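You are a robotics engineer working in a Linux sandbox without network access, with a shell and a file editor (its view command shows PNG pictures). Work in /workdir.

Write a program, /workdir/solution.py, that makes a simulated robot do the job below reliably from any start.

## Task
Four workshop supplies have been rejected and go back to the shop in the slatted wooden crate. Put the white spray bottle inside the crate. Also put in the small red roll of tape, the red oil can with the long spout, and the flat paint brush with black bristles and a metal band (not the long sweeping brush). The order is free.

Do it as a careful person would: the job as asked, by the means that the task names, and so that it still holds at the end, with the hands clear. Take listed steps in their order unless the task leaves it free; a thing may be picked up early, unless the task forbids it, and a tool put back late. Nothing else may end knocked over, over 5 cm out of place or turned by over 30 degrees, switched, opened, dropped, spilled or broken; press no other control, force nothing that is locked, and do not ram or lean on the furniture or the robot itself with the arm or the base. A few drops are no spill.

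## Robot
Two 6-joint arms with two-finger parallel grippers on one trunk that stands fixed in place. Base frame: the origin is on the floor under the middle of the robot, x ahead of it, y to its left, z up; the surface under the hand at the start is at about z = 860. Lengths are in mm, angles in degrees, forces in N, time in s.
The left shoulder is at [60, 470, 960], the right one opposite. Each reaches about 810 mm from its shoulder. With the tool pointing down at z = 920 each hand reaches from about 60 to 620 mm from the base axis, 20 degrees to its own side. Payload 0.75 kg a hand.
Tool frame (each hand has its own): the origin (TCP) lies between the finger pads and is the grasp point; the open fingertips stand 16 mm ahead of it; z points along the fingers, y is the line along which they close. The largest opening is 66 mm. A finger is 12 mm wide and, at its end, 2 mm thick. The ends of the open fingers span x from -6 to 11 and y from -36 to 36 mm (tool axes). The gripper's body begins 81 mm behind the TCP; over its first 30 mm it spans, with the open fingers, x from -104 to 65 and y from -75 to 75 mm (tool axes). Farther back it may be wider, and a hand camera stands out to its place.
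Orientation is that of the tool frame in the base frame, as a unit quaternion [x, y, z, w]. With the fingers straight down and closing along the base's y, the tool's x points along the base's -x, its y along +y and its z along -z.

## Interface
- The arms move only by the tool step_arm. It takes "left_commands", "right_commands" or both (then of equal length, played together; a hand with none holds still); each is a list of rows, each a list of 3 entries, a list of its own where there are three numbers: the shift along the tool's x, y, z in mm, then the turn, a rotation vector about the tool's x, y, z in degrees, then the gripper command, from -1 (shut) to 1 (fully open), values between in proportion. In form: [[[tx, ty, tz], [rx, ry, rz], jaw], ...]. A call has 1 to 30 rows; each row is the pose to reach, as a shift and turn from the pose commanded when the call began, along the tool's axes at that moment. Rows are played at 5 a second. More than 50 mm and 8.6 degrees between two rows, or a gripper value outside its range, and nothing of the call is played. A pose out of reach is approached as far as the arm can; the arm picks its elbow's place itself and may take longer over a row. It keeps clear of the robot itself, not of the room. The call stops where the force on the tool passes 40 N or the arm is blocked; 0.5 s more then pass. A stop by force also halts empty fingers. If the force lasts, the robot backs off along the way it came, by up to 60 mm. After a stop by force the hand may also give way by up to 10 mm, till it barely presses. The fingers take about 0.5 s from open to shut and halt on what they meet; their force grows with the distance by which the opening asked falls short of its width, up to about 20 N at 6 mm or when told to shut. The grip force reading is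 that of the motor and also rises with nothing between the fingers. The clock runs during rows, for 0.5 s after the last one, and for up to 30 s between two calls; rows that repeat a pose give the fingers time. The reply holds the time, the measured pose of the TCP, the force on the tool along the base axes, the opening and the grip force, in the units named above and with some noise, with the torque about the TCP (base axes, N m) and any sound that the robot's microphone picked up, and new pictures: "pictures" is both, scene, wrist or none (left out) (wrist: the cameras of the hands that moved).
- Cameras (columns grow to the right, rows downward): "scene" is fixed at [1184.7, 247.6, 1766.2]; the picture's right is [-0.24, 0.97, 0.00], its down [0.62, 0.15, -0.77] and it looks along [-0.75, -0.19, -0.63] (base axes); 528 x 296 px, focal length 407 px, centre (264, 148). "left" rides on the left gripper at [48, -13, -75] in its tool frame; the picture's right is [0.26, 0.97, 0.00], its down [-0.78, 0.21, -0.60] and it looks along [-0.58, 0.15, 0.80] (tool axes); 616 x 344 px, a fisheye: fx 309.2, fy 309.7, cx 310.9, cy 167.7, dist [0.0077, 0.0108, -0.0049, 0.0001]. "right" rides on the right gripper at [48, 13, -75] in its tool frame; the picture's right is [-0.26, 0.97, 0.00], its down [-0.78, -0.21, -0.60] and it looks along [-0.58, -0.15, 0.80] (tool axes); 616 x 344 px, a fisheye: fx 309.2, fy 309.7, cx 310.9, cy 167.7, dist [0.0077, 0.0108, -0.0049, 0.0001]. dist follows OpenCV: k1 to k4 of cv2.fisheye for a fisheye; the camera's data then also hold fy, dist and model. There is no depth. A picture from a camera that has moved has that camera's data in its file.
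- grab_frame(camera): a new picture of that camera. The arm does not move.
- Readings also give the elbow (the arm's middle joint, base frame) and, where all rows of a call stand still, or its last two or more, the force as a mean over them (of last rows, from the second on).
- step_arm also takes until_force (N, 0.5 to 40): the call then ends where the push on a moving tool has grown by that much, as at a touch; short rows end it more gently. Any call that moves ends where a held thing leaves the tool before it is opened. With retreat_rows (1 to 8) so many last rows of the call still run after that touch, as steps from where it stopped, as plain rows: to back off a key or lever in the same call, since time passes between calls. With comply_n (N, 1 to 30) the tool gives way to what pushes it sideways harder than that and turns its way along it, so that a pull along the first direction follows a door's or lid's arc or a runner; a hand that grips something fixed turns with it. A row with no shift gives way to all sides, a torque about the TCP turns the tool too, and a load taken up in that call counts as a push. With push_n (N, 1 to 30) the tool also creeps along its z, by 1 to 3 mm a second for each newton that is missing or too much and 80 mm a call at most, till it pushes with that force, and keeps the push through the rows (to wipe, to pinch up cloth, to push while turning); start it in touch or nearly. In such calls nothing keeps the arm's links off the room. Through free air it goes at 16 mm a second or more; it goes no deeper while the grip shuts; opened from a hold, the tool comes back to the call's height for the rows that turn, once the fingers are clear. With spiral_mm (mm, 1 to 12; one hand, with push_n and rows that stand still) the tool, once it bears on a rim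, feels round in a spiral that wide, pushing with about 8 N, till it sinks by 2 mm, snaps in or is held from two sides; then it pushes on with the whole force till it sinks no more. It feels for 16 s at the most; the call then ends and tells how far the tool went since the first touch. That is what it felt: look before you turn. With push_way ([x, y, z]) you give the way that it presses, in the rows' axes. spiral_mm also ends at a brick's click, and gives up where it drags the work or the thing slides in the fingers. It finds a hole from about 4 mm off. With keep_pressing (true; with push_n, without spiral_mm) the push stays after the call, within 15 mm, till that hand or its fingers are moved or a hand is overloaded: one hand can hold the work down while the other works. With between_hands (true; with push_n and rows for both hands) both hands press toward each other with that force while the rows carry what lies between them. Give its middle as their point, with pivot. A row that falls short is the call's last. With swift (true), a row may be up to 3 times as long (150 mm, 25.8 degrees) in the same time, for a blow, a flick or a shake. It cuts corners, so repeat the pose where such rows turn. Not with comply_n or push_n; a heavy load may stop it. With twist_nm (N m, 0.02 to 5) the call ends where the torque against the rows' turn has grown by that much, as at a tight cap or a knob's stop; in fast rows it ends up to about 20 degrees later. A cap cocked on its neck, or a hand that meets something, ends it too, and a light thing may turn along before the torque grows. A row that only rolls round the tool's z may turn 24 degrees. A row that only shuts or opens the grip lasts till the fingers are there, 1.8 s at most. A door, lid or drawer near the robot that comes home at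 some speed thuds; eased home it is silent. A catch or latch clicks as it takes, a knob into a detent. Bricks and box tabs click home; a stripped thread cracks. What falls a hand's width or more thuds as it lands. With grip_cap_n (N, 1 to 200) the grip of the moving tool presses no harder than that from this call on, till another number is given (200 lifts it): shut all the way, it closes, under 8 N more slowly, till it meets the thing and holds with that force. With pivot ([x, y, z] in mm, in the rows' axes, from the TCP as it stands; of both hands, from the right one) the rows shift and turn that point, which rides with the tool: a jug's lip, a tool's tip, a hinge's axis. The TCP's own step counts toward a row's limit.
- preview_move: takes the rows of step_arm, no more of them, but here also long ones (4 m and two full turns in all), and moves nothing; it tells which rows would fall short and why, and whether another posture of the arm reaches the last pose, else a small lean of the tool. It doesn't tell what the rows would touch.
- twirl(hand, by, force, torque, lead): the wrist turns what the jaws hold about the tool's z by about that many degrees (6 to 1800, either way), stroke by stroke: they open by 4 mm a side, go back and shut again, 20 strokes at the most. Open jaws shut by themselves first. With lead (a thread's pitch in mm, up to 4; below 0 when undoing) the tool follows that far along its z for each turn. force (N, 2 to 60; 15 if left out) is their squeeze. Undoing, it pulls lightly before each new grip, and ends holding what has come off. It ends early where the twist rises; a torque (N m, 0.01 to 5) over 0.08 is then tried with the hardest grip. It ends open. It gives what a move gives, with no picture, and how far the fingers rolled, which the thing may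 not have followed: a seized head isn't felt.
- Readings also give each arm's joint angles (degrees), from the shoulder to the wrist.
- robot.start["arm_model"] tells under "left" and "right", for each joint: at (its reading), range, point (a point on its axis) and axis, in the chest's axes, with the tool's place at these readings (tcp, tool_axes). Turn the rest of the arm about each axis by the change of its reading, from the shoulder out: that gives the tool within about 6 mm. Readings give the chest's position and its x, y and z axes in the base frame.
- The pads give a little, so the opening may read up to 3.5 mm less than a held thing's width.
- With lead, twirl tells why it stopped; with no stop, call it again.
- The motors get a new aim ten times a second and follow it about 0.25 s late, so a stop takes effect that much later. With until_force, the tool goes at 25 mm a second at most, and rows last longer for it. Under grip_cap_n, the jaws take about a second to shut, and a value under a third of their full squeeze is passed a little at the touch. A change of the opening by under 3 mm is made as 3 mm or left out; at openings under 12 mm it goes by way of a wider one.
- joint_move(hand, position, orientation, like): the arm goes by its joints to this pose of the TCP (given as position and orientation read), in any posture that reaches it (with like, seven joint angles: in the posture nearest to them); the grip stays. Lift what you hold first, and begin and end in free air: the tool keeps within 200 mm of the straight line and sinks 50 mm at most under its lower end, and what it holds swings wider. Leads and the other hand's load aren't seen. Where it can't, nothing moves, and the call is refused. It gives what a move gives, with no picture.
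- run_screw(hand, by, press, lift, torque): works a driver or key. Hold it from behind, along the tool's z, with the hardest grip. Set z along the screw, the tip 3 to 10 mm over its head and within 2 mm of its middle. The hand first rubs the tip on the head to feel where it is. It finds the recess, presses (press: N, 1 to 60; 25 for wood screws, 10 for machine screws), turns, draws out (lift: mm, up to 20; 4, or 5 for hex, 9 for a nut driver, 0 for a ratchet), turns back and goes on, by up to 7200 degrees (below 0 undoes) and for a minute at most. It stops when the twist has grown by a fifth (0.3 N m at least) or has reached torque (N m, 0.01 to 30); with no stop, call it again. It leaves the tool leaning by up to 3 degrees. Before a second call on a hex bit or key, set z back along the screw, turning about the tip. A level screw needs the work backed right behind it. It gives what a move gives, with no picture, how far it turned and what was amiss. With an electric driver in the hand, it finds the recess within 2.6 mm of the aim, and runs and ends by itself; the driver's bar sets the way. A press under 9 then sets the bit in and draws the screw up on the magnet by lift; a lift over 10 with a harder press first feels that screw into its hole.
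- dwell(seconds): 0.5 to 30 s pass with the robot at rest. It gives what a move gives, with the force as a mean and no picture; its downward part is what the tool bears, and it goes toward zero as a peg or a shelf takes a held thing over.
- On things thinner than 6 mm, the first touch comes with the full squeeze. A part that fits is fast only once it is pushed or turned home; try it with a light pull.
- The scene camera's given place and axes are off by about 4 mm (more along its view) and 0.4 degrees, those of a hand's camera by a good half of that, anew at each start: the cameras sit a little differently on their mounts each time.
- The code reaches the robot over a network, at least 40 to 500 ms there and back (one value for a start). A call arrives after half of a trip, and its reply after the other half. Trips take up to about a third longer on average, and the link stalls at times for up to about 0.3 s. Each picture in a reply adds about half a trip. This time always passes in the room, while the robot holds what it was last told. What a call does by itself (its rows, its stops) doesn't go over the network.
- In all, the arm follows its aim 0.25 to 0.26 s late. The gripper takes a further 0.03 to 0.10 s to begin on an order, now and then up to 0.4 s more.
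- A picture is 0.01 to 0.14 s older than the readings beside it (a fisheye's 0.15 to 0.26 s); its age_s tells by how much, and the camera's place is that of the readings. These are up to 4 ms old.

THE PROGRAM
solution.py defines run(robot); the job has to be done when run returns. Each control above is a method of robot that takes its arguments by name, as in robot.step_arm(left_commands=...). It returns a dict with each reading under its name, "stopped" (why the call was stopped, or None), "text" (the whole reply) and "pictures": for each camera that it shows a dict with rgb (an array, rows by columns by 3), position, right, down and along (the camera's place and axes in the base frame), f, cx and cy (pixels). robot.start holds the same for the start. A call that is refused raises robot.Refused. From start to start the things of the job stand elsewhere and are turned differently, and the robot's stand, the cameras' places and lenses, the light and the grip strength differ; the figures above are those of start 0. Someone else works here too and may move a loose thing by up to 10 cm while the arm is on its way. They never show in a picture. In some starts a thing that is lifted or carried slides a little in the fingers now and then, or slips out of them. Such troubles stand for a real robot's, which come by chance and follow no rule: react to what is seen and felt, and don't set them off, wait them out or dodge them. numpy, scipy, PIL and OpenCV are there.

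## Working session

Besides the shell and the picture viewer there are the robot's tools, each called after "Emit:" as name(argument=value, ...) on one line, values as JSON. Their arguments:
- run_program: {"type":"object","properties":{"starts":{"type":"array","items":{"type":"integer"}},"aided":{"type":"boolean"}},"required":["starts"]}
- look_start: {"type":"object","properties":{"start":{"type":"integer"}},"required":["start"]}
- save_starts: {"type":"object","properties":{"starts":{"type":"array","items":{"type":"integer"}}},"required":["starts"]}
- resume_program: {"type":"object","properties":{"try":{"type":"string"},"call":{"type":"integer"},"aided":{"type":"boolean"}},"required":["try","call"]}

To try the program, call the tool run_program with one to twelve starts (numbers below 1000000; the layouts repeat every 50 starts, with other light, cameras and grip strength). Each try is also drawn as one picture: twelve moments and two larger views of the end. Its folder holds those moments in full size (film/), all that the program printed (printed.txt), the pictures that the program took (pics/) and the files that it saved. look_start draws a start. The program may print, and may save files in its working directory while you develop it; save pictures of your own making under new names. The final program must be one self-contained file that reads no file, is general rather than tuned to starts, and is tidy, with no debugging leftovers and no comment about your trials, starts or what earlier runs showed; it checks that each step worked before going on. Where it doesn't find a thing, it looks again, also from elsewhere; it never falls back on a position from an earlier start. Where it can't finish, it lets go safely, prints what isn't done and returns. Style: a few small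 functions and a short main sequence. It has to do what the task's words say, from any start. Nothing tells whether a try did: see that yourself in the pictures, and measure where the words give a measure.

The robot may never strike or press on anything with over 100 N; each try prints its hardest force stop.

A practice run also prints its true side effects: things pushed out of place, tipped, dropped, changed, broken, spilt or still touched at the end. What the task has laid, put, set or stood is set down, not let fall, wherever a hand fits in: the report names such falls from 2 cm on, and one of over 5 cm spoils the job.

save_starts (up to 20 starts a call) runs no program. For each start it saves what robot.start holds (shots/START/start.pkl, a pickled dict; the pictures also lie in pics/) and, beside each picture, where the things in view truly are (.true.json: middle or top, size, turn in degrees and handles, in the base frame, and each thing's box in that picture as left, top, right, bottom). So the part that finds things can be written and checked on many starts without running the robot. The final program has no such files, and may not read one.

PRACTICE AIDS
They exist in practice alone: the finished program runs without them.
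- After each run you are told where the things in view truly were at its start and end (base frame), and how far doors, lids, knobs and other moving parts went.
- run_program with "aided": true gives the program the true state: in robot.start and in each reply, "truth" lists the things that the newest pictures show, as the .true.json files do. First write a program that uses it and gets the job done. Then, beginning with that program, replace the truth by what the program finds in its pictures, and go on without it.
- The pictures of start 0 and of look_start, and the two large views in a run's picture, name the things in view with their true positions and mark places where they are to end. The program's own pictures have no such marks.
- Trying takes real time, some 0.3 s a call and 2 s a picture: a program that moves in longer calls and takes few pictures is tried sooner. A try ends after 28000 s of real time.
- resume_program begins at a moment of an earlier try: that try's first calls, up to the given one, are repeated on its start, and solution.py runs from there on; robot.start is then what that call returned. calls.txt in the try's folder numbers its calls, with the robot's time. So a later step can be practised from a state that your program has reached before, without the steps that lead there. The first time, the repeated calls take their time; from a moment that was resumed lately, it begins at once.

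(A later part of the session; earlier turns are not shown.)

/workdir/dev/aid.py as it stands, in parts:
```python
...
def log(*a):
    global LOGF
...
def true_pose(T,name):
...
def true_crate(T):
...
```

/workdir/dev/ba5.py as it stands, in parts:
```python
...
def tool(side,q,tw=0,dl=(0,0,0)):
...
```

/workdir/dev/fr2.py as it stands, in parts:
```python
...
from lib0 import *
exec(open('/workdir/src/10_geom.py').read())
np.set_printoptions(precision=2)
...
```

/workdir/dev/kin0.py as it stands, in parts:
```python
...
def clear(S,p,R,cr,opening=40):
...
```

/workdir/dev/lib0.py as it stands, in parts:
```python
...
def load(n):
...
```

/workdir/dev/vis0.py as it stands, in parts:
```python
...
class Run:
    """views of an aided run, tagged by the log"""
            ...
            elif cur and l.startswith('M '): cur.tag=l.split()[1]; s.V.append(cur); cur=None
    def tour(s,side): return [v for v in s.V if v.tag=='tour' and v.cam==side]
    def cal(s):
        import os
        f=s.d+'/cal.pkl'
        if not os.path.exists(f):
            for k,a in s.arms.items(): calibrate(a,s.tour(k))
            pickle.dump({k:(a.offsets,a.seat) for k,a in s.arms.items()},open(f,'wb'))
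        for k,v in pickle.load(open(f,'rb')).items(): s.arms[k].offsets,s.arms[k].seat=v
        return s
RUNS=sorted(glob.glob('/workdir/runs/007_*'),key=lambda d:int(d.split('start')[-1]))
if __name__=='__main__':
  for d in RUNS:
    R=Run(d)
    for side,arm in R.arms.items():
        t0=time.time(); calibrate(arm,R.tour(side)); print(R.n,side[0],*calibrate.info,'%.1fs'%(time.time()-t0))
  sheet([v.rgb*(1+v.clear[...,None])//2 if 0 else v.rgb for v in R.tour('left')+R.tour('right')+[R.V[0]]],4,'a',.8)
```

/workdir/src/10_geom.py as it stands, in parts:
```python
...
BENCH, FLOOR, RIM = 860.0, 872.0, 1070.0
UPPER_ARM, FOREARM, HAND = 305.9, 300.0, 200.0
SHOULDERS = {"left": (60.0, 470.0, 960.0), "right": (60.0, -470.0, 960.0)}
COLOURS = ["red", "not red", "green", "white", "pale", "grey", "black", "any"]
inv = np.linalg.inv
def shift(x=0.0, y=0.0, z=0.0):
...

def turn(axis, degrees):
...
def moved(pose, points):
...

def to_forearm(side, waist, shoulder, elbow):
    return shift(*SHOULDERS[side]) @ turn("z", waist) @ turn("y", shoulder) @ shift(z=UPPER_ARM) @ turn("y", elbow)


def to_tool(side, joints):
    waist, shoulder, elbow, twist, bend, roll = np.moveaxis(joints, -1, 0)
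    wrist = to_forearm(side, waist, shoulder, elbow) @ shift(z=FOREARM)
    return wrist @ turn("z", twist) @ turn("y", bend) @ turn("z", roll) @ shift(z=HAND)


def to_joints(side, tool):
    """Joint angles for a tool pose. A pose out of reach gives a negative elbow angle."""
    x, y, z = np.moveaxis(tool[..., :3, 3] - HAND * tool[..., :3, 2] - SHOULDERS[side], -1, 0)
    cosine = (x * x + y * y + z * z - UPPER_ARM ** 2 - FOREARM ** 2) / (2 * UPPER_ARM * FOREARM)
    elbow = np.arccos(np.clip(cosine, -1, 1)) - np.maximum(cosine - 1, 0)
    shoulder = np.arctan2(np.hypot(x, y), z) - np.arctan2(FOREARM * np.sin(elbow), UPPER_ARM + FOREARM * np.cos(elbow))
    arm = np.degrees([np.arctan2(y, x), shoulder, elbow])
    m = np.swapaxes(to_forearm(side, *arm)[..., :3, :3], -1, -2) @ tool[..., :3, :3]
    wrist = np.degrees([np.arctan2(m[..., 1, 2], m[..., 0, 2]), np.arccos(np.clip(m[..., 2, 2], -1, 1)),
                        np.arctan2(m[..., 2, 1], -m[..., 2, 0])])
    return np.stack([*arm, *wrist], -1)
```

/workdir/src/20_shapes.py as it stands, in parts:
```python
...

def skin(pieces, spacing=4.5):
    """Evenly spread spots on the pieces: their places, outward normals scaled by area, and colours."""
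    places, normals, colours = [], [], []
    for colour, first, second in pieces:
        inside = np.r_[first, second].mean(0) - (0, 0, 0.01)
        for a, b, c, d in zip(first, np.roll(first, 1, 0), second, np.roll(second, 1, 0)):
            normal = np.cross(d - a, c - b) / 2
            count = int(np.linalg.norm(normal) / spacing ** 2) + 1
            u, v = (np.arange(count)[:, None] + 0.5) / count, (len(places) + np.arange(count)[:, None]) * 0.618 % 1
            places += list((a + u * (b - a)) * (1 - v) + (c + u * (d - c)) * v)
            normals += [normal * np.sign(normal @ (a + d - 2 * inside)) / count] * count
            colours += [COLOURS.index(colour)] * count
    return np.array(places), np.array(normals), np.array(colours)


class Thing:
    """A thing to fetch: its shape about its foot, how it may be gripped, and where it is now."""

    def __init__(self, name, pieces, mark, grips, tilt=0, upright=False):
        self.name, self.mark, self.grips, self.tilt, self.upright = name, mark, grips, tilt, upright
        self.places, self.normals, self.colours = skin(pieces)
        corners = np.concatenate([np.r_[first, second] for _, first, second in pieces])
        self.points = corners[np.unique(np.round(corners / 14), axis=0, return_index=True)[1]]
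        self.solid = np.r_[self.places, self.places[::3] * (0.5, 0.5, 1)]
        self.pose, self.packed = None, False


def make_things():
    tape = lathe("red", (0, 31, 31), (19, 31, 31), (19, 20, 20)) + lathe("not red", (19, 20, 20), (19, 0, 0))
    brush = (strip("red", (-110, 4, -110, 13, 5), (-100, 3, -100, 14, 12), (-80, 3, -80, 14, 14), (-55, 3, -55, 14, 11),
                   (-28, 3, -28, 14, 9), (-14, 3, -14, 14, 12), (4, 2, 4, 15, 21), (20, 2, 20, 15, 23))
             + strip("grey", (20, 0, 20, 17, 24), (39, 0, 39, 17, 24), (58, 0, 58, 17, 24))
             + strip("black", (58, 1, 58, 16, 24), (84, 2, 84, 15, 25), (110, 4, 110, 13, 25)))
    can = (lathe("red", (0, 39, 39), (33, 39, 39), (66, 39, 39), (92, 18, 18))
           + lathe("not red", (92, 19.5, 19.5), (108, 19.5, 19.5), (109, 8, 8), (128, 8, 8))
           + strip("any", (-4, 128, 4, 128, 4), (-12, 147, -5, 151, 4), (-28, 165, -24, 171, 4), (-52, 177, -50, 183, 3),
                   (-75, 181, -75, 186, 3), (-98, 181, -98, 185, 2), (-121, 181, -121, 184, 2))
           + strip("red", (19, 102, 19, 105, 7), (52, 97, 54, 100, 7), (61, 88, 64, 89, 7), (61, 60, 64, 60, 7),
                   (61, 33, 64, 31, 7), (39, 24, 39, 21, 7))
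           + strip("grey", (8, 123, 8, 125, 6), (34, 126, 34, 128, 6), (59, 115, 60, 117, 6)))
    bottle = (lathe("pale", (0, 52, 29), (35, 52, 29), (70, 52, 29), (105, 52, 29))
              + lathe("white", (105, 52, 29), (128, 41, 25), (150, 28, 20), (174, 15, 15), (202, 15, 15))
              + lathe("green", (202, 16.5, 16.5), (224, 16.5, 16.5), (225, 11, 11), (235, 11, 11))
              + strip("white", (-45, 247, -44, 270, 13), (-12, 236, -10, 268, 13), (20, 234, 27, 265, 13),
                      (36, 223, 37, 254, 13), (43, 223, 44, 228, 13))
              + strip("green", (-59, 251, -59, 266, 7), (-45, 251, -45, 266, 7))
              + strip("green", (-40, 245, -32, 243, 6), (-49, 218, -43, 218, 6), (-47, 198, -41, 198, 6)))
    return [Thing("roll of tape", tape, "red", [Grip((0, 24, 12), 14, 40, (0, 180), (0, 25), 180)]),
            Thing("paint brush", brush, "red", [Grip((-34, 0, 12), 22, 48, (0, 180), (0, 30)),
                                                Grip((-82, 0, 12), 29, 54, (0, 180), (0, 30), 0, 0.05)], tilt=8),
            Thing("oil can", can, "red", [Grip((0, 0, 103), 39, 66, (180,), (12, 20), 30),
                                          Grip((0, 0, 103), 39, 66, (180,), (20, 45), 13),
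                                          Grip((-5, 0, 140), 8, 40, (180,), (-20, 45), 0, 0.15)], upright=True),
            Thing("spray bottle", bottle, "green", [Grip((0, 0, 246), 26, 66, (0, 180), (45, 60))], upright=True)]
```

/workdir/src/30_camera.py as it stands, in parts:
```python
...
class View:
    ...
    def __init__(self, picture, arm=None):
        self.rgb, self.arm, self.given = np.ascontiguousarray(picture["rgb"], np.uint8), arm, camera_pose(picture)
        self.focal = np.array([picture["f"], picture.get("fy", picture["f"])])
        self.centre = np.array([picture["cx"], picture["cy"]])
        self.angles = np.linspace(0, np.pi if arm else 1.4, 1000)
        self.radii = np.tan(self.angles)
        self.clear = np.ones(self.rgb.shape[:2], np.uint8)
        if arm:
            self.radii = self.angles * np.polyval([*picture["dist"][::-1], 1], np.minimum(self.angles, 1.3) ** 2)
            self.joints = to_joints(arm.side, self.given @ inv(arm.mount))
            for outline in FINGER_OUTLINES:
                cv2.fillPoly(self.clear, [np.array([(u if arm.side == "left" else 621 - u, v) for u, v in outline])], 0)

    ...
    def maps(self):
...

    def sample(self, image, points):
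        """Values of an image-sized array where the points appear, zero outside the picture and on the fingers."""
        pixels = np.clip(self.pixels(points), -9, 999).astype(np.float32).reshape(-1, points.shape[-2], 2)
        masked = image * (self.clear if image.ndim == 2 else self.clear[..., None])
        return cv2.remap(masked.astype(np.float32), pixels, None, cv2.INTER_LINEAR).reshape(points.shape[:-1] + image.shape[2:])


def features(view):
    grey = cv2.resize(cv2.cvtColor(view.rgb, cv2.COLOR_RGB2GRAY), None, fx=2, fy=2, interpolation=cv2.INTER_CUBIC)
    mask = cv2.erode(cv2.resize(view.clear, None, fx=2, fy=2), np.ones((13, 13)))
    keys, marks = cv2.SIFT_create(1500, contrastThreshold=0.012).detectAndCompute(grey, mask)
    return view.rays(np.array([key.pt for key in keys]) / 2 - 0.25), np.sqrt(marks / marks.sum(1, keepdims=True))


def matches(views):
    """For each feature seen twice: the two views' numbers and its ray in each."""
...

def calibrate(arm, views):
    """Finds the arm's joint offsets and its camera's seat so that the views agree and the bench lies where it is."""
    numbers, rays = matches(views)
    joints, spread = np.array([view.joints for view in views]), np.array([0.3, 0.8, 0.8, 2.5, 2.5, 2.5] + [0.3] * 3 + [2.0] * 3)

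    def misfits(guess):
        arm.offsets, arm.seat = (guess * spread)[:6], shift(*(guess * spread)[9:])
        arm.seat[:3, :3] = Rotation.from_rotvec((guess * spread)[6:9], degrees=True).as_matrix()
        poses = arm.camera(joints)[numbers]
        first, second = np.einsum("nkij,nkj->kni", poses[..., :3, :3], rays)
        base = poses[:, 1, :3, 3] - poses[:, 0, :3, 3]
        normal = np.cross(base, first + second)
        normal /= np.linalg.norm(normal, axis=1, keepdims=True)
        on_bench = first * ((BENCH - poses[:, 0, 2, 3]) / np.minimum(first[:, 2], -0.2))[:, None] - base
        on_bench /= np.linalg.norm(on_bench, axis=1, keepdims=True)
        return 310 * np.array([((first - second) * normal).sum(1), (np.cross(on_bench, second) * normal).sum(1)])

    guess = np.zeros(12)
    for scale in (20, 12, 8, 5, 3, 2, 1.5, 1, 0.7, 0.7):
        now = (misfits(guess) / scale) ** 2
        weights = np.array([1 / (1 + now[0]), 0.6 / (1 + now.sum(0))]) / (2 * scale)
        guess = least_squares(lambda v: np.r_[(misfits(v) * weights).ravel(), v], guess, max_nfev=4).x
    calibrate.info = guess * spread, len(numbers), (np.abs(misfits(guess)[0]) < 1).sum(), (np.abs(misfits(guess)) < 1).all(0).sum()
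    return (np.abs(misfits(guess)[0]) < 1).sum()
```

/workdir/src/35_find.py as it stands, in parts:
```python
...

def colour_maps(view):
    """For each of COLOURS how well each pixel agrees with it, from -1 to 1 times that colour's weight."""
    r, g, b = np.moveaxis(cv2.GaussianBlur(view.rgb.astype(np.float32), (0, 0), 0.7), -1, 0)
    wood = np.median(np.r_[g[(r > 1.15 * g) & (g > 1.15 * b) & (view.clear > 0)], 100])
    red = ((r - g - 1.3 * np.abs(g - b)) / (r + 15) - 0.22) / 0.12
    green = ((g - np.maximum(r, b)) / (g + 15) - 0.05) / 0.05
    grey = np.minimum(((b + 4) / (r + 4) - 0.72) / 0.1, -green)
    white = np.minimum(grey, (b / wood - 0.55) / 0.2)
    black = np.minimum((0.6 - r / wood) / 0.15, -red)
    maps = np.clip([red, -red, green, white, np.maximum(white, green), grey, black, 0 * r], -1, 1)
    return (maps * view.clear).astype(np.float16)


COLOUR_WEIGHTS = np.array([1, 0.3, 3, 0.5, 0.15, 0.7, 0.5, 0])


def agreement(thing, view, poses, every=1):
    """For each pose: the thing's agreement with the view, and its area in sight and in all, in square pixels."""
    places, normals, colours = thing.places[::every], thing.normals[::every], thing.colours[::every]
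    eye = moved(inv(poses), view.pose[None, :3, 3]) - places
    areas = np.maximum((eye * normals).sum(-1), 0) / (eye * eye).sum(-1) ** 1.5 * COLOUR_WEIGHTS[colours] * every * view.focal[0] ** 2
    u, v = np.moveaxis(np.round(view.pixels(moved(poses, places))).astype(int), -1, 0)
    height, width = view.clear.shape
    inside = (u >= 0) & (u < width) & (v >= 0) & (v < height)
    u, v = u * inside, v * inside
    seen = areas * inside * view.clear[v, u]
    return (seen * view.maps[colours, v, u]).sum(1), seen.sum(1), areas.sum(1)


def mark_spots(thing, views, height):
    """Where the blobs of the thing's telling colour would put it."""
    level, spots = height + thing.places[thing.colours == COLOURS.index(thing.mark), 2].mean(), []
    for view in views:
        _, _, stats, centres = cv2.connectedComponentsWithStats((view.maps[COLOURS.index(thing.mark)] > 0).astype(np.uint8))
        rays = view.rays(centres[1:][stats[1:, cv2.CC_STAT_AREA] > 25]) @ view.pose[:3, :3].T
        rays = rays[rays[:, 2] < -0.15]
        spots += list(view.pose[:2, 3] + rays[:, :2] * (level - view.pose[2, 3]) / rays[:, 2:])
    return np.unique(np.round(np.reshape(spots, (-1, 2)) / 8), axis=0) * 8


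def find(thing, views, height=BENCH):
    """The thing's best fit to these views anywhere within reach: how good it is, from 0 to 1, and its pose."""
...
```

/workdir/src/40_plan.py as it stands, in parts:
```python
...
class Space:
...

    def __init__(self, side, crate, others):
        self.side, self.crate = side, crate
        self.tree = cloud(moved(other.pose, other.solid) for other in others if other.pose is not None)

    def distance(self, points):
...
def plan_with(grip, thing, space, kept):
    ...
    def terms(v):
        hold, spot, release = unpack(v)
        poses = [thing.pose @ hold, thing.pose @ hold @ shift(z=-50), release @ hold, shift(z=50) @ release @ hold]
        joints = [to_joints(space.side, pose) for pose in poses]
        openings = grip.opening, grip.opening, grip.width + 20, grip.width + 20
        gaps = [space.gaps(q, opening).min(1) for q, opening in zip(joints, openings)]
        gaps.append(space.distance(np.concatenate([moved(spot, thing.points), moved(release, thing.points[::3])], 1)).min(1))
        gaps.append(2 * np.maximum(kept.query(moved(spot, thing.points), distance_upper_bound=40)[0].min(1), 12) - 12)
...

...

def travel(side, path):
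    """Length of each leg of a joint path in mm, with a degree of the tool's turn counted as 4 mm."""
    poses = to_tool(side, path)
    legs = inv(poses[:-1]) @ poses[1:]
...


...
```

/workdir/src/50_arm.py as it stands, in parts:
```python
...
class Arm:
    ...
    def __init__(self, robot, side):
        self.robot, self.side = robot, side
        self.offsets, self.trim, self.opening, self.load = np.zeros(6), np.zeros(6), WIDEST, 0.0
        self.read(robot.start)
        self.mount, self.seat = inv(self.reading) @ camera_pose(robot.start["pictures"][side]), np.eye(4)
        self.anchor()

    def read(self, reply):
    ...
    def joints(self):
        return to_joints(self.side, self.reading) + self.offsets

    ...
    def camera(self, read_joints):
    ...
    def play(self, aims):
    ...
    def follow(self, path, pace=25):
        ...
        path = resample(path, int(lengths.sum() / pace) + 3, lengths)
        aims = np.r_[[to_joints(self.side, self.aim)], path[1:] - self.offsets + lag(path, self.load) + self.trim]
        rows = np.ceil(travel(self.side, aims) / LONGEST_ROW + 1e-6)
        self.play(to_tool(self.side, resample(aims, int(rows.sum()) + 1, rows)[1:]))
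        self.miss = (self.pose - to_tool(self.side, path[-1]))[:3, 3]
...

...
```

View /workdir/view/a.png

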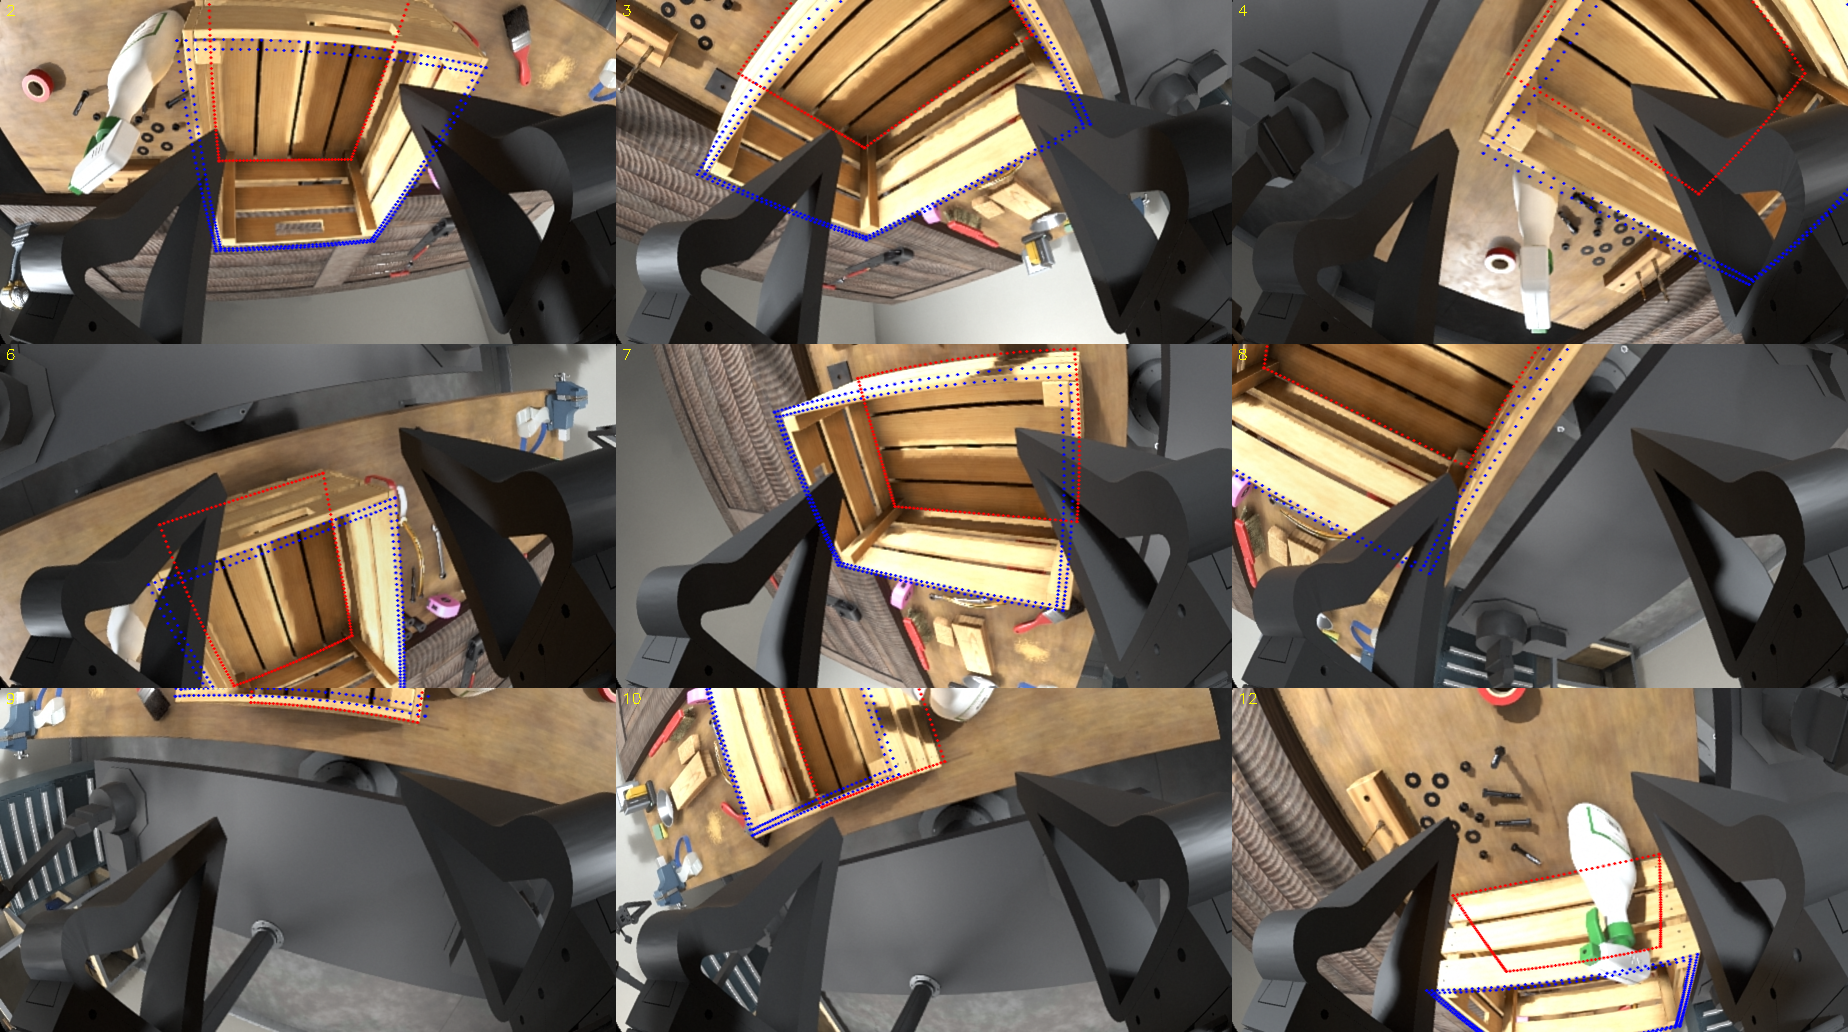

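```bash
cd /workdir; python - <<'E'
import re
p='src/10_geom.py'; s=open(p).read()
s=s.replace('SHOULDERS = {"left": (60.0, 470.0, 960.0), "right": (60.0, -470.0, 960.0)}','SHOULDERS = {"left": (60.0, 470.0, 960.0), "right": (60.0, -470.0, 960.0)}')
s=s.replace('''def to_forearm(side, waist, shoulder, elbow):
    return shift(*SHOULDERS[side]) @ turn''','''def nudge(values):
    """Poses from rows of a shift and a rotation vector in degrees."""
    pose = shift(values[..., 0], values[..., 1], values[..., 2])
    pose[..., :3, :3] = Rotation.from_rotvec(values[..., 3:], degrees=True).as_matrix()
    return pose


def to_forearm(base, waist, shoulder, elbow):
    return base @ turn''')
s=s.replace("def to_tool(side, joints)","def to_tool(base, joints)").replace("to_forearm(side,","to_forearm(base,").replace("def to_joints(side, tool)","def to_joints(base, tool)")
s=s.replace("np.moveaxis(tool[..., :3, 3] - HAND * tool[..., :3, 2] - SHOULDERS[side], -1, 0)","np.moveaxis((tool[..., :3, 3] - HAND * tool[..., :3, 2] - base[:3, 3]) @ base[:3, :3], -1, 0)")
open(p,'w').write(s)

p='src/40_plan.py'; s=open(p).read()
s=s.replace("space.side","space.base").replace("self.side","self.base").replace("def __init__(self, side, crate","def __init__(self, base, crate").replace("= side, crate","= base, crate").replace("def travel(side,","def travel(base,").replace("to_tool(side, path)","to_tool(base, path)")
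open(p,'w').write(s)

p='src/50_arm.py'; s=open(p).read()
s=s.replace("self.robot, self.side = robot, side\n","self.robot, self.side = robot, side\n        self.base = self.stand = shift(*SHOULDERS[side])\n")
s=s.replace("to_joints(self.side, self.reading)","to_joints(self.stand, self.reading)").replace("to_joints(self.side, self.aim)","to_joints(self.stand, self.aim)")
s=s.replace("self.play(to_tool(self.side,","self.play(to_tool(self.stand,")
s=re.sub(r"(to_tool|to_joints|travel)\(self.side,",r"\1(self.base,",s)
open(p,'w').write(s)

p='src/30_camera.py'; s=open(p).read()
s=s.replace("to_joints(arm.side, self.given","to_joints(arm.stand, self.given")
s=s[:s.index("def calibrate")]+'''def calibrate(arm, views):
    """Finds the arm's joint offsets and its camera's seat so that the views agree. Gives the points that they agree on."""
    numbers, rays = matches(views)
    joints = np.array([view.joints for view in views])

    def sightlines(guess):
        arm.offsets, arm.seat = guess[:6] * (0, 0.5, 0.5, 2.5, 2.5, 2.5), nudge(guess[6:] * (1.5, 1.5, 3, 0.25, 0.25, 0.25))
        poses = arm.camera(joints)[numbers]
        return *np.einsum("nkij,nkj->kni", poses[..., :3, :3], rays), poses[:, 0, :3, 3], poses[:, 1, :3, 3] - poses[:, 0, :3, 3]

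    def misfits(guess):
        first, second, _, apart = sightlines(guess)
        normal = np.cross(apart, first + second)
        return views[0].focal[0] * ((first - second) * normal).sum(1) / np.linalg.norm(normal, axis=1)

    guess = np.zeros(12)
    for scale in (20, 12, 8, 5, 3, 2, 1.5, 1, 0.7, 0.7, 0.5, 0.5):
        weights = 0.5 / scale / (1 + (misfits(guess) / scale) ** 2)
        guess = least_squares(lambda v: np.r_[misfits(v) * weights, v], guess, max_nfev=3).x
    first, second, eyes, apart = sightlines(guess)
    normal = np.cross(first, second)
    points = eyes + first * ((np.cross(apart, second) * normal).sum(1) / (normal * normal).sum(1))[:, None]
    return points[(np.abs(misfits(guess)) < 0.7) & (np.linalg.norm(normal, axis=1) > 0.25)]
'''
a=s.index("    def sample("); b=s.index("def features")
s=s[:a]+'''    def sample(self, image, pixels):
        """The image's values at the nearest pixels, zero outside the picture and on the fingers."""
        u, v = np.moveaxis(np.round(pixels).astype(int), -1, 0)
        return image[..., np.clip(v, 0, image.shape[-2] - 1), np.clip(u, 0, image.shape[-1] - 1)]


'''+s[b:]
open(p,'w').write(s)
E
cat > dev/new35.py <<'E'
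def placed(spots, height=BENCH):
    """Poses from rows of x, y and yaw."""
    return shift(spots[..., 0], spots[..., 1], height) @ turn("z", spots[..., 2])


def climb(score, spot, spread, rounds=14):
    """Random search about a spot, narrowing as it goes. Gives the best score and its spot."""
    random = np.random.default_rng(0)
    for scale in np.geomspace(1, 0.04, rounds):
        tries = spot + np.r_[np.zeros((1, len(spot))), random.normal(size=(31, len(spot)))] * spread * scale
        scores = score(tries)
        spot = tries[scores.argmax()]
    return scores.max(), spot


def edge_map(view, blur):
    """The direction of the edge at each pixel, doubled, as a complex number no longer than 1."""
    image = cv2.GaussianBlur(np.log(view.rgb + np.float32(12)), (0, 0), 0.7)
    slope = cv2.Sobel(image, -1, 0, 1) - 1j * cv2.Sobel(image, -1, 1, 0)
    edges = (slope ** 2).sum(-1) / ((np.abs(slope) ** 2).sum(-1) + 0.4) * cv2.erode(view.clear, np.ones((7, 7)))
    return gaussian_filter(edges, blur)


def rim_score(views, maps, crates, count):
    """For each pose of the crate: how well the edges of its rim lie along edges in the views."""
    along = np.linspace(-0.88, 0.88, count)[:, None]
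    lines = [(x, 0, RIM - BENCH) + along * (0, 150, 0) for x in (-200, -191, 191, 200)]
    lines += [(0, y, RIM - BENCH) + along * (200, 0, 0) for y in (-150, -141, 141, 150)]
    points, total = moved(crates[:, None], np.array(lines)), 0
    for view, edges in zip(views, maps):
        pixels = view.pixels(points)
        heading = np.gradient(pixels @ (1, 1j), axis=-1)
        found = map_coordinates(edges, [pixels[..., 1], pixels[..., 0]], order=1)
        total += (found * heading.conj() / heading).real.mean((1, 2))
    return total


def find_crate(views, points):
    """The crate's pose in the views, with the bench's level from its rim and from those points that lie on the bench."""
    def score(tries, maps, count):
        crates = shift(z=RIM - BENCH + BENCH) @ nudge(tries) @ shift(z=BENCH - RIM)
        heights = moved(inv(crates), low)[..., 2]
        return (rim_score(views, maps, crates, count) + 0.5 * np.mean(1 / (1 + (heights - 1) ** 2 / 9), axis=1)
                - ((tries[:, 2:5] / (6, 0.6, 0.6)) ** 2).sum(1) * 0.02)

    low = points[(np.abs(points[:, 2] - BENCH) < 15) & (points[:, 0] < 650)]
    low = low[::len(low) // 200 + 1]
    blurred, sharp = [edge_map(view, 2) for view in views], [edge_map(view, 0) for view in views]
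    grid = np.mgrid[270:640:12, -190:170:12, 0:1, 0:1, 0:1, -24:25:4].reshape(6, -1).T.astype(float)
    best = grid[np.argsort(-np.concatenate([score(part, blurred, 3) for part in np.array_split(grid, 10)]))[:8]]
    best = [climb(lambda tries: score(tries, sharp, 8), spot, (8, 8, 4, 0.4, 0.4, 1.5))[1] for spot in best]
    spot = max(best, key=lambda spot: score(spot[None], sharp, 30))
    total, spot = climb(lambda tries: score(tries, sharp, 30), spot, (3, 3, 2, 0.3, 0.3, 0.5), 40)
    return total, shift(z=RIM) @ nudge(spot) @ shift(z=BENCH - RIM)


E
python - <<'E'
p='/workdir/src/35_find.py'; s=open(p).read()
s="\n\n"+open('/workdir/dev/new35.py').read()+s[s.index("def colour_maps"):]
open(p,'w').write(s)
E
cd dev; cat > vis4.py <<'E'
from vis0 import *
np.set_printoptions(precision=1,suppress=True,linewidth=220)
RUNS9=sorted(glob.glob('/workdir/runs/009_*'),key=lambda d:int(d.split('start')[-1]))
SUB={'all':range(22),'a':[0,1,2,3,7,6,15,14,13,12,16,18],'b':[0,2,3,7,6,15,14,13,12,18],'c':[0,2,3,7,6,4,16,15,14,13,12,11,18]}
for d in RUNS9:
    R=Run(d); T=true_crate(R.V[0].T)
    for side,arm in R.arms.items():
        V=[v for v in R.V if v.cam==side]; s=1 if side=='left' else -1; ref=None
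        G=np.array([shift(x,s*y,z)@turn('z',a)@turn('y',180-l) for x,y,z,a,l in [(450,0,900,-50*s,20),(350,300,900,0,10),(400,550,880,60*s,0)]]); q=to_joints(arm.stand,G)
        for k,I in SUB.items():
            arm.base=arm.stand; t0=time.time(); W=[V[i] for i in I]; X=calibrate(arm,W); t1=time.time()
            sc,C=find_crate([V[i] for i in I if i in (2,3,4,6,7,12)],X); arm.base=T@inv(C)@arm.stand
            P=to_tool(arm.base,q+arm.offsets)[:,:3,3]; ref=P if ref is None else ref; B=inv(arm.stand)@arm.base
            print(R.n,side[0],'%3s'%k,len(X),'%.2f'%sc,'base',B[:3,3],Rotation.from_matrix(B[:3,:3]).as_rotvec(degrees=True).round(2).tolist(),arm.offsets[1:],arm.seat[:3,3],'| d',*(P-ref),'%.1f %.1f'%(t1-t0,time.time()-t1))
E
export OMP_NUM_THREADS=1; time python vis4.py
```

```text
3 l all 1499 2.73 base [0.1 0.9 1.1] [-0.28, 0.37, 0.67] [-0.2 -0.4 -2.1  0.7  1.6] [0.5 0.8 0.6] | d [0. 0. 0.] [0. 0. 0.] [0. 0. 0.] 4.2 0.9
3 l   a 556 2.59 base [-0.4  1.2  1.6] [-0.25, 0.34, 0.69] [-0.1 -0.4 -2.1  0.7  1.5] [0.3 0.6 1.1] | d [-0.2  0.3  0.3] [-0.1  0.2  0.6] [-0.2  0.5  0.7] 2.0 0.8
3 l   b 310 2.59 base [0.7 1.5 1.6] [-0.2, 0.36, 0.65] [-0.3 -0.3 -2.1  0.7  1.5] [0.  0.7 1.2] | d [0.2 0.6 0.4] [0.1 0.7 0.4] [0.2 0.3 0.9] 1.6 0.8
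3 l   c 649 2.74 base [-0.1  1.2  1.9] [-0.19, 0.37, 0.7] [-0.2 -0.3 -2.1  0.7  1.5] [0.3 0.7 1.1] | d [-0.   0.4  0.3] [-0.1  0.4  0.6] [-0.2  0.5  1. ] 2.0 0.9
3 r all 1712 2.33 base [-2.1  1.4  1.5] [-0.22, 0.5, 0.96] [-0.3 -0.3 -2.9 -0.4 -0.8] [-2.3  1.5  3.1] | d [0. 0. 0.] [0. 0. 0.] [0. 0. 0.] 4.0 0.9
3 r   a 551 2.30 base [-3.1  1.2  2.2] [-0.26, 0.53, 0.91] [-0.3 -0.4 -2.9 -0.4 -0.8] [-2.4  1.6  3.4] | d [-0.4 -0.3  0. ] [-0.4 -0.2  0.5] [-0.5 -0.7  0.6] 1.9 0.8
3 r   b 366 2.28 base [-2.7  0.9  2.1] [-0.25, 0.55, 0.97] [-0.3 -0.4 -2.9 -0.4 -0.8] [-2.3  1.7  3.2] | d [-0.4 -0.2 -0.1] [-0.1 -0.2  0.4] [ 0.  -0.7  0.4] 1.7 0.8
3 r   c 821 2.33 base [-2.3  1.2  1.9] [-0.26, 0.54, 0.97] [-0.3 -0.4 -2.9 -0.4 -0.8] [-2.3  1.7  3. ] | d [-0.2 -0.  -0.2] [0.1 0.  0.2] [ 0.1 -0.3  0.3] 2.2 0.8
6 l all 4700 2.84 base [-2.4 -1.7  2.6] [-0.13, 0.06, -0.35] [-0.   0.5  1.3 -0.9 -2.1] [-1.3  0.2 -1.4] | d [0. 0. 0.] [0. 0. 0.] [0. 0. 0.] 4.7 1.0
6 l   a 1306 2.80 base [-1.7 -0.2  3.2] [-0.16, 0.1, -0.49] [-0.1  0.6  1.3 -1.  -2.1] [-1.   0.4 -1. ] | d [-0.7  0.6  0.6] [-0.2  0.9  0.3] [0.4 0.5 0.2] 2.0 0.8
6 l   b 719 2.81 base [-2.5 -0.1  3.7] [-0.14, 0.14, -0.43] [-0.1  0.5  1.2 -1.  -2. ] [-1.   0.4 -0.7] | d [-1.   0.9  1.1] [-0.6  1.1  0.8] [-0.1  1.   0.8] 1.7 0.8
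6 l   c 1723 2.85 base [-2.2 -1.9  1.7] [-0.1, -0.04, -0.32] [-0.1  0.6  1.3 -1.  -2.1] [-1.   0.6 -1.2] | d [ 0.4  0.2 -0.3] [-0.1  0.2 -0.6] [-0.2 -0.2 -0.3] 2.4 0.9
6 r all 1223 2.35 base [ 2.2  2.8 -0.7] [0.05, 0.15, -0.14] [-0.3  0.3 -0.3  1.  -2.8] [0.3 2.5 0.2] | d [0. 0. 0.] [0. 0. 0.] [0. 0. 0.] 4.1 0.9
6 r   a 405 2.22 base [2.6 1.3 1. ] [0.02, 0.18, -0.05] [-0.3  0.3 -0.3  1.  -2.8] [0.5 2.  0.8] | d [-0.5 -0.8  0.8] [-0.1 -1.1  1.1] [ 0.3 -0.9  1.2] 2.0 0.7
6 r   b 256 2.17 base [2.2 1.4 1.9] [-0.01, 0.24, -0.05] [-0.3  0.3 -0.3  0.9 -2.8] [0.2 2.1 0.8] | d [-0.9 -0.8  0.7] [-0.5 -1.   1.4] [-0.2 -0.9  1.5] 1.6 0.8
6 r   c 571 2.32 base [1.2 2.9 0.1] [0.02, 0.11, -0.22] [-0.3  0.4 -0.3  1.  -2.7] [0.7 2.3 0.8] | d [-0.4 -0.5  0.2] [-1.  -0.4  0.4] [-1.3 -0.3  0.6] 2.2 1.0
9 l all 2851 2.82 base [10.4  1.5  0.9] [-0.23, 0.29, -0.42] [-0.3  0.1  0.6  2.6  0.9] [1.4 0.6 1.9] | d [0. 0. 0.] [0. 0. 0.] [0. 0. 0.] 4.7 1.0
9 l   a 900 2.79 base [9.5 1.8 1.1] [-0.25, 0.28, -0.35] [-0.4  0.3  0.6  2.4  1. ] [1.1 0.8 3. ] | d [-0.3  0.8  0.6] [-0.9  0.7  0.1] [-1.2  0.5  0.1] 2.2 0.7
9 l   b 521 2.78 base [ 9.6  1.4 -0.1] [-0.25, 0.23, -0.37] [-0.5  0.3  0.6  2.4  0.9] [1.  1.1 2.5] | d [-0.3  0.5 -0.2] [-1.   0.5 -0.8] [-1.2  0.1 -0.7] 1.7 0.8
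9 l   c 1090 2.82 base [9.4 1.4 0.9] [-0.21, 0.27, -0.36] [-0.4  0.3  0.6  2.4  1. ] [1.4 0.9 2.5] | d [-0.4  0.5  0.1] [-1.   0.5 -0.1] [-1.3  0.3  0. ] 2.4 0.9
9 r all 1245 2.47 base [-5.2 -0.5  1.1] [0.25, -0.12, -0.43] [-0.   0.5  1.4 -2.  -0.2] [ 1.7  0.6 -1.3] | d [0. 0. 0.] [0. 0. 0.] [0. 0. 0.] 4.3 0.9
9 r   a 421 2.34 base [-6.7  0.   1.9] [0.27, -0.08, -0.54] [ 0.1  0.5  1.4 -2.  -0.3] [ 1.5  0.5 -1.1] | d [-0.4 -0.1  0.1] [-0.8  0.2  0.5] [-1.3 -0.3  0.3] 2.1 0.7
9 r   b 248 2.32 base [-5.9 -0.4  1.3] [0.32, -0.08, -0.48] [ 0.   0.5  1.4 -2.  -0.2] [ 1.8  0.7 -1.1] | d [-0.3 -0.1  0.2] [-0.4  0.   0.2] [-0.6 -0.2 -0.2] 1.5 0.8
9 r   c 620 2.48 base [-5.5 -0.4  1.4] [0.3, -0.05, -0.45] [-0.1  0.5  1.4 -2.  -0.2] [ 1.6  0.5 -1. ] | d [-0.2  0.1  0.3] [-0.3  0.1  0.1] [-0.3  0.1 -0.1] 2.3 0.9
17 l all 4640 2.95 base [-3.5  2.2  2.3] [-0.3, 0.31, 0.4] [-0.2  0.1 -1.4 -1.3  0.4] [-1.6 -2.7 -3.2] | d [0. 0. 0.] [0. 0. 0.] [0. 0. 0.] 4.2 1.0
17 l   a 1515 2.91 base [-4.1  1.8  1.5] [-0.33, 0.26, 0.44] [-0.2  0.1 -1.4 -1.3  0.4] [-1.2 -2.1 -2.9] | d [-0.3 -0.2  0. ] [-0.4 -0.3 -0.3] [-0.6 -0.2 -0.4] 2.3 0.8
17 l   b 815 2.90 base [-4.   1.9  1.3] [-0.37, 0.31, 0.4] [-0.2  0.1 -1.4 -1.3  0.4] [-1.2 -1.9 -3.1] | d [-0.5 -0.4  0. ] [-0.4 -0.4 -0.4] [-0.4 -0.3 -0.7] 1.7 0.7
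17 l   c 1942 2.96 base [-4.1  1.9  1.7] [-0.3, 0.28, 0.44] [-0.3  0.2 -1.4 -1.3  0.5] [-1.1 -2.1 -2.9] | d [-0.3 -0.1  0.3] [-0.5 -0.2 -0.1] [-0.6 -0.1 -0.1] 2.3 0.9
17 r all 1054 2.52 base [ 6.3 -2.7  4.3] [0.3, 0.05, -1.07] [ 0.4 -0.1  3.1  2.4  3.6] [ 0.5  0.3 -6.1] | d [0. 0. 0.] [0. 0. 0.] [0. 0. 0.] 4.4 0.9
17 r   a 369 2.29 base [ 6.  -2.7  4.2] [0.28, 0.02, -1.07] [ 0.3 -0.1  3.   2.4  3.6] [ 0.4  0.4 -6. ] | d [-0.1 -0.1  0.4] [-0.2 -0.1  0.3] [-0.2 -0.2  0.4] 2.2 0.8
17 r   b 229 2.26 base [ 5.6 -2.4  4.3] [0.21, -0.0, -1.12] [ 0.3 -0.1  3.   2.4  3.6] [ 0.2  0.6 -6.2] | d [-0.1 -0.1  0.1] [-0.3 -0.1  0.3] [-0.6 -0.2  0.7] 1.8 0.7
17 r   c 455 2.47 base [ 6.6 -2.9  3.5] [0.32, -0.04, -1.02] [ 0.4 -0.1  3.   2.4  3.6] [ 0.5  0.6 -5.9] | d [-0.  -0.  -0.1] [ 0.1 -0.2 -0.4] [ 0.3  0.  -0.4] 2.3 0.9
real	1m49.938s
user	2m0.305s
sys	0m8.463s
```

```bash
cd /workdir/dev; export OMP_NUM_THREADS=1; python - <<'E'
p='vis0.py'; s=open(p).read()
a=s.index("    def tour(s"); b=s.index("RUNS=")
s=s[:a]+'''    def tour(s,side):
        V=[v for v in s.V if v.tag=='tour' and v.cam==side]
        return [V[i] for i in (0,1,2,3,7,6,15,14,13,12,18)] if len(V)>20 else V
    def cal(s):
        import os
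        f=s.d+'/cal2.pkl'
        if not os.path.exists(f):
            for k,a in s.arms.items():
                X=calibrate(a,s.tour(k)); sc,C=find_crate(s.tour(k),X); a.base=true_crate(s.tour(k)[0].T)@inv(C)@a.stand
            pickle.dump({k:(a.offsets,a.seat,a.base) for k,a in s.arms.items()},open(f,'wb'))
        for k,v in pickle.load(open(f,'rb')).items(): s.arms[k].offsets,s.arms[k].seat,s.arms[k].base=v
        return s
def runs(*tags): return [d for t in tags for d in sorted(glob.glob('/workdir/runs/%s_*'%t),key=lambda d:int(d.split('start')[-1]))]
def yaw(P): return np.degrees(np.arctan2(P[1,0],P[0,0]))
def wrap(a): return (a+180)%360-180
'''
open(p,'w').write(s)
E
cat > vis1.py <<'E'
from vis0 import *
for d in runs(*sys.argv[1:]):
    R=Run(d).cal(); out=[]
    for t in make_things():
        side='right' if t.name[0] in 'rs' else 'left'; T=R.tour(side)[-1].T
        t0=time.time(); s,P=find(t,R.tour(side)); G=true_pose(T,t.name)
        out.append('%s %.2f %s %.0f %.1fs |'%(t.name[-4:],s,(P-G)[:2,3],wrap(yaw(P)-yaw(G))*(t.name[0]!='r'),time.time()-t0))
    print(d[-10:],*out)
E
time python vis1.py 009 007; grep -h "^T tour" ../runs/007*/log.txt | head -20
```

```text
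009_start3 tape 3.75 [ 0.4 -1.9] 0 0.8s | rush 3.29 [-0.4 -4.7] -2 1.5s |  can 3.15 [ 1.5 -0.1] 1 2.0s | ttle 2.16 [-0.1  1.1] 1 3.1s |
009_start6 tape 4.62 [ 1.1 -0.4] 0 0.8s | rush 2.25 [ 1.3 -2.6] -0 1.5s |  can 4.36 [ 1.9 -0.8] -1 2.0s | ttle 2.01 [ 1.2 -0.4] -0 3.2s |
009_start9 tape 4.76 [-0.1  0.4] -0 0.8s | rush 4.24 [1.1 2.7] 0 1.5s |  can 3.85 [ 0.8 -0.8] -2 2.0s | ttle 1.35 [ 0.6 -1.2] 1 3.2s |
09_start17 tape 4.55 [ 1.6 -3. ] -0 0.9s | rush 3.94 [2.  1.7] -0 1.6s |  can 4.52 [ 0.7 -3. ] -2 2.1s | ttle 2.84 [ 3.1 -2.3] 1 3.4s |
007_start3 tape 3.46 [ 1.1 -1.6] -0 0.6s | rush 3.16 [ 0.7 -0.3] -1 1.1s |  can 2.32 [2.9 0.4] 133 1.5s | ttle 1.48 [-0.9  0.6] -2 2.4s |
007_start4 tape 3.15 [ 5.  -7.9] -0 0.6s | rush 2.21 [-5.1 -4.4] -1 1.2s |  can 0.68 [-0.3 -6. ] -71 1.6s | ttle 1.95 [ 7.9 -3.3] 1 2.3s |
007_start6 tape 1.62 [ -3.5 -14.8] 0 0.6s | rush 1.20 [-3.8 -4.6] 1 1.0s |  can 3.18 [2.6 0.7] 0 1.3s | ttle 1.24 [ -2.4 -12.9] -8 2.4s |
007_start7 tape 4.12 [ 1.7 -3.7] 0 0.6s | rush 0.86 [180.8 -58.1] 49 1.1s |  can 3.15 [-2.3  0. ] -2 1.5s | ttle 0.40 [ 1.7 -1.3] 1 2.2s |
007_start9 tape 4.16 [ 2.4 -1.4] -0 0.7s | rush 3.60 [0.6 5.5] 0 1.2s |  can 3.00 [ 1.4 -0.3] -3 1.7s | ttle 1.24 [1.1 0.7] -3 2.5s |
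07_start10 tape 3.70 [-13.9 -11.7] -0 0.7s | rush 2.81 [3.3 3.7] 0 1.2s |  can 1.75 [ 1.9 -0.5] 4 1.6s | ttle 0.80 [-12.2  -7.1] 1 2.5s |
07_start11 tape 1.62 [-5.8 -2.3] 0 0.8s | rush 2.57 [73.  -5.9] 0 1.3s |  can 2.87 [78. -9.] -1 1.7s | ttle 0.93 [-5.  -3.2] -2 2.6s |
07_start17 tape 3.28 [ 3.3 -5.9] 0 0.7s | rush 3.35 [2.1 4.4] -0 1.2s |  can 3.39 [ 1.7 -0.8] -1 1.6s | ttle 2.22 [ 4.4 -3.3] 2 2.5s |
real	2m34.031s
user	2m32.411s
sys	0m11.518s
```

```bash
cd /workdir; python - <<'E'
p='src/20_shapes.py'; s=open(p).read()
a=s.index("def skin("); b=s.index("def make_things")
s=s[:a]+'''class Thing:
    """A thing to fetch: its shape about its foot, how it may be gripped, and where it is now."""

    def __init__(self, name, pieces, mark, grips, tilt=0, upright=False):
        self.name, self.mark, self.grips, self.tilt, self.upright = name, COLOURS.index(mark), grips, tilt, upright
        self.colours = np.array([COLOURS.index(colour) for colour, _, _ in pieces])
        self.pieces = np.array([np.resize(np.r_[first, second], (32, 3)) for _, first, second in pieces])
        low, high = np.concatenate([first for _, first, _ in pieces]), np.concatenate([second for _, _, second in pieces])
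        self.solid = thinned(np.concatenate([*np.linspace(low, high, 7), self.pieces.mean(1)]), 5)
        self.points = thinned(np.r_[low, high], 14)
        self.pose, self.packed = None, False


def thinned(points, spacing):
    return points[np.unique(np.round(points / spacing), axis=0, return_index=True)[1]]


'''+s[b:]
open(p,'w').write(s)
p='src/35_find.py'; s=open(p).read()
s=s[:s.index("COLOUR_WEIGHTS =")]+'''COLOUR_WEIGHTS = np.array([1, 0.3, 3, 0.5, 0.15, 0.7, 0.5, 0])


def drawn(thing, view, pose):
    """The pixels that the thing would cover at this pose: their colours' numbers, rows and columns."""
    corners = moved(pose, thing.pieces)
    outlines = view.pixels(corners)
    low = np.maximum(outlines.min((0, 1)), 0).astype(int)
    size = np.minimum(outlines.max((0, 1)) + 2, view.clear.shape[::-1]).astype(int) - low
    canvas = np.zeros(np.maximum(size[::-1], 0), np.uint8)
    if canvas.size:
        outlines = np.int32((outlines - low) * 8)
        for piece in np.argsort(-np.linalg.norm(corners.mean(1) - view.pose[:3, 3], axis=1).round(), kind="stable"):
            cv2.fillConvexPoly(canvas, cv2.convexHull(outlines[piece]), int(thing.colours[piece]) + 1, shift=3)
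    rows, columns = np.nonzero(canvas)
    return canvas[rows, columns] - 1, rows + low[1], columns + low[0]


def agreement(thing, views, pose):
    """The area of the thing at this pose that agrees with the views less that which doesn't, and all its area in sight."""
    total = np.zeros(2)
    for view in views:
        colours, rows, columns = drawn(thing, view, pose)
        weights = COLOUR_WEIGHTS[colours] * view.clear[rows, columns]
        fit, area = weights @ view.maps[colours, rows, columns], weights.sum()
        total += np.array([max(fit, -0.2 * area), area]) * (view.distance(pose) / view.focal[0]) ** 2
    return total
'''
open(p,'w').write(s)
E
grep -h -B3 -A3 MOVED runs/00[67]*/log.txt | grep -E "^T|MOVED" | cut -c1-150; grep -h "^T start" runs/00[67]*/log.txt | grep -E "tape|brush" | head -40
```

```text
T pre paint brush [321.0, 313.0, 868.0] -31.0 0 [860.0, 877.0]
MOVED
T pre paint brush [322.0, 276.0, 868.0] -32.0 0 [860.0, 877.0]
MOVED
T pre insulating tape [395.0, -359.0, 869.0] -1.0 0 [860.0, 879.0]
MOVED
T pre insulating tape [462.0, -557.0, 870.0] 143.0 0 [860.0, 879.0]
MOVED
T pre insulating tape [430.0, -532.0, 869.0] 146.0 0 [860.0, 879.0]
MOVED
T pre insulating tape [337.0, -558.0, 869.0] -142.0 0 [860.0, 879.0]
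MOVED
T pre insulating tape [323.0, -576.0, 869.0] -142.0 0 [860.0, 879.0]
MOVED
T pre insulating tape [533.0, -522.0, 869.0] 61.0 0 [860.0, 879.0]
MOVED
T pre insulating tape [545.0, -526.0, 869.0] 61.0 0 [860.0, 879.0]
MOVED
T start insulating tape [430.0, -562.0, 869.0] -96.0 0 [860.0, 879.0]
T start paint brush [319.0, 371.0, 868.0] -26.0 0 [860.0, 877.0]
T start insulating tape [472.0, -477.0, 869.0] -172.0 0 [860.0, 879.0]
T start paint brush [344.0, 473.0, 868.0] -71.0 0 [860.0, 877.0]
T start insulating tape [252.0, -400.0, 869.0] 171.0 0 [860.0, 879.0]
T start paint brush [324.0, 410.0, 868.0] -54.0 0 [860.0, 877.0]
T start insulating tape [377.0, -461.0, 869.0] 63.0 0 [860.0, 879.0]
T start paint brush [361.0, 429.0, 868.0] 79.0 0 [860.0, 877.0]
T start insulating tape [451.0, -344.0, 869.0] -1.0 0 [860.0, 879.0]
T start paint brush [387.0, 480.0, 868.0] 128.0 0 [860.0, 877.0]
T start insulating tape [383.0, -607.0, 869.0] 73.0 0 [860.0, 879.0]
T start paint brush [254.0, 253.0, 868.0] 106.0 0 [860.0, 877.0]
T start insulating tape [460.0, -500.0, 869.0] -2.0 0 [860.0, 879.0]
T start paint brush [341.0, 394.0, 868.0] -177.0 0 [860.0, 877.0]
T start insulating tape [300.0, -381.0, 869.0] 82.0 0 [860.0, 879.0]
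T start paint brush [344.0, 399.0, 868.0] -54.0 0 [860.0, 877.0]
T start insulating tape [496.0, -582.0, 869.0] 144.0 0 [860.0, 879.0]
T start paint brush [380.0, 350.0, 868.0] -134.0 0 [860.0, 877.0]
T start insulating tape [349.0, -452.0, 869.0] -35.0 0 [860.0, 879.0]
T start paint brush [374.0, 517.0, 868.0] 78.0 0 [860.0, 877.0]
T start insulating tape [318.0, -456.0, 869.0] 44.0 0 [860.0, 879.0]
T start paint brush [342.0, 361.0, 868.0] -126.0 0 [860.0, 877.0]
T start insulating tape [488.0, -535.0, 869.0] -82.0 0 [860.0, 879.0]
T start paint brush [302.0, 332.0, 868.0] 112.0 0 [860.0, 877.0]
T start insulating tape [374.0, -508.0, 869.0] -147.0 0 [860.0, 879.0]
T start paint brush [274.0, 213.0, 868.0] -92.0 0 [860.0, 877.0]
T start insulating tape [485.0, -505.0, 869.0] 61.0 0 [860.0, 879.0]
T start paint brush [350.0, 419.0, 868.0] -93.0 0 [860.0, 877.0]
```

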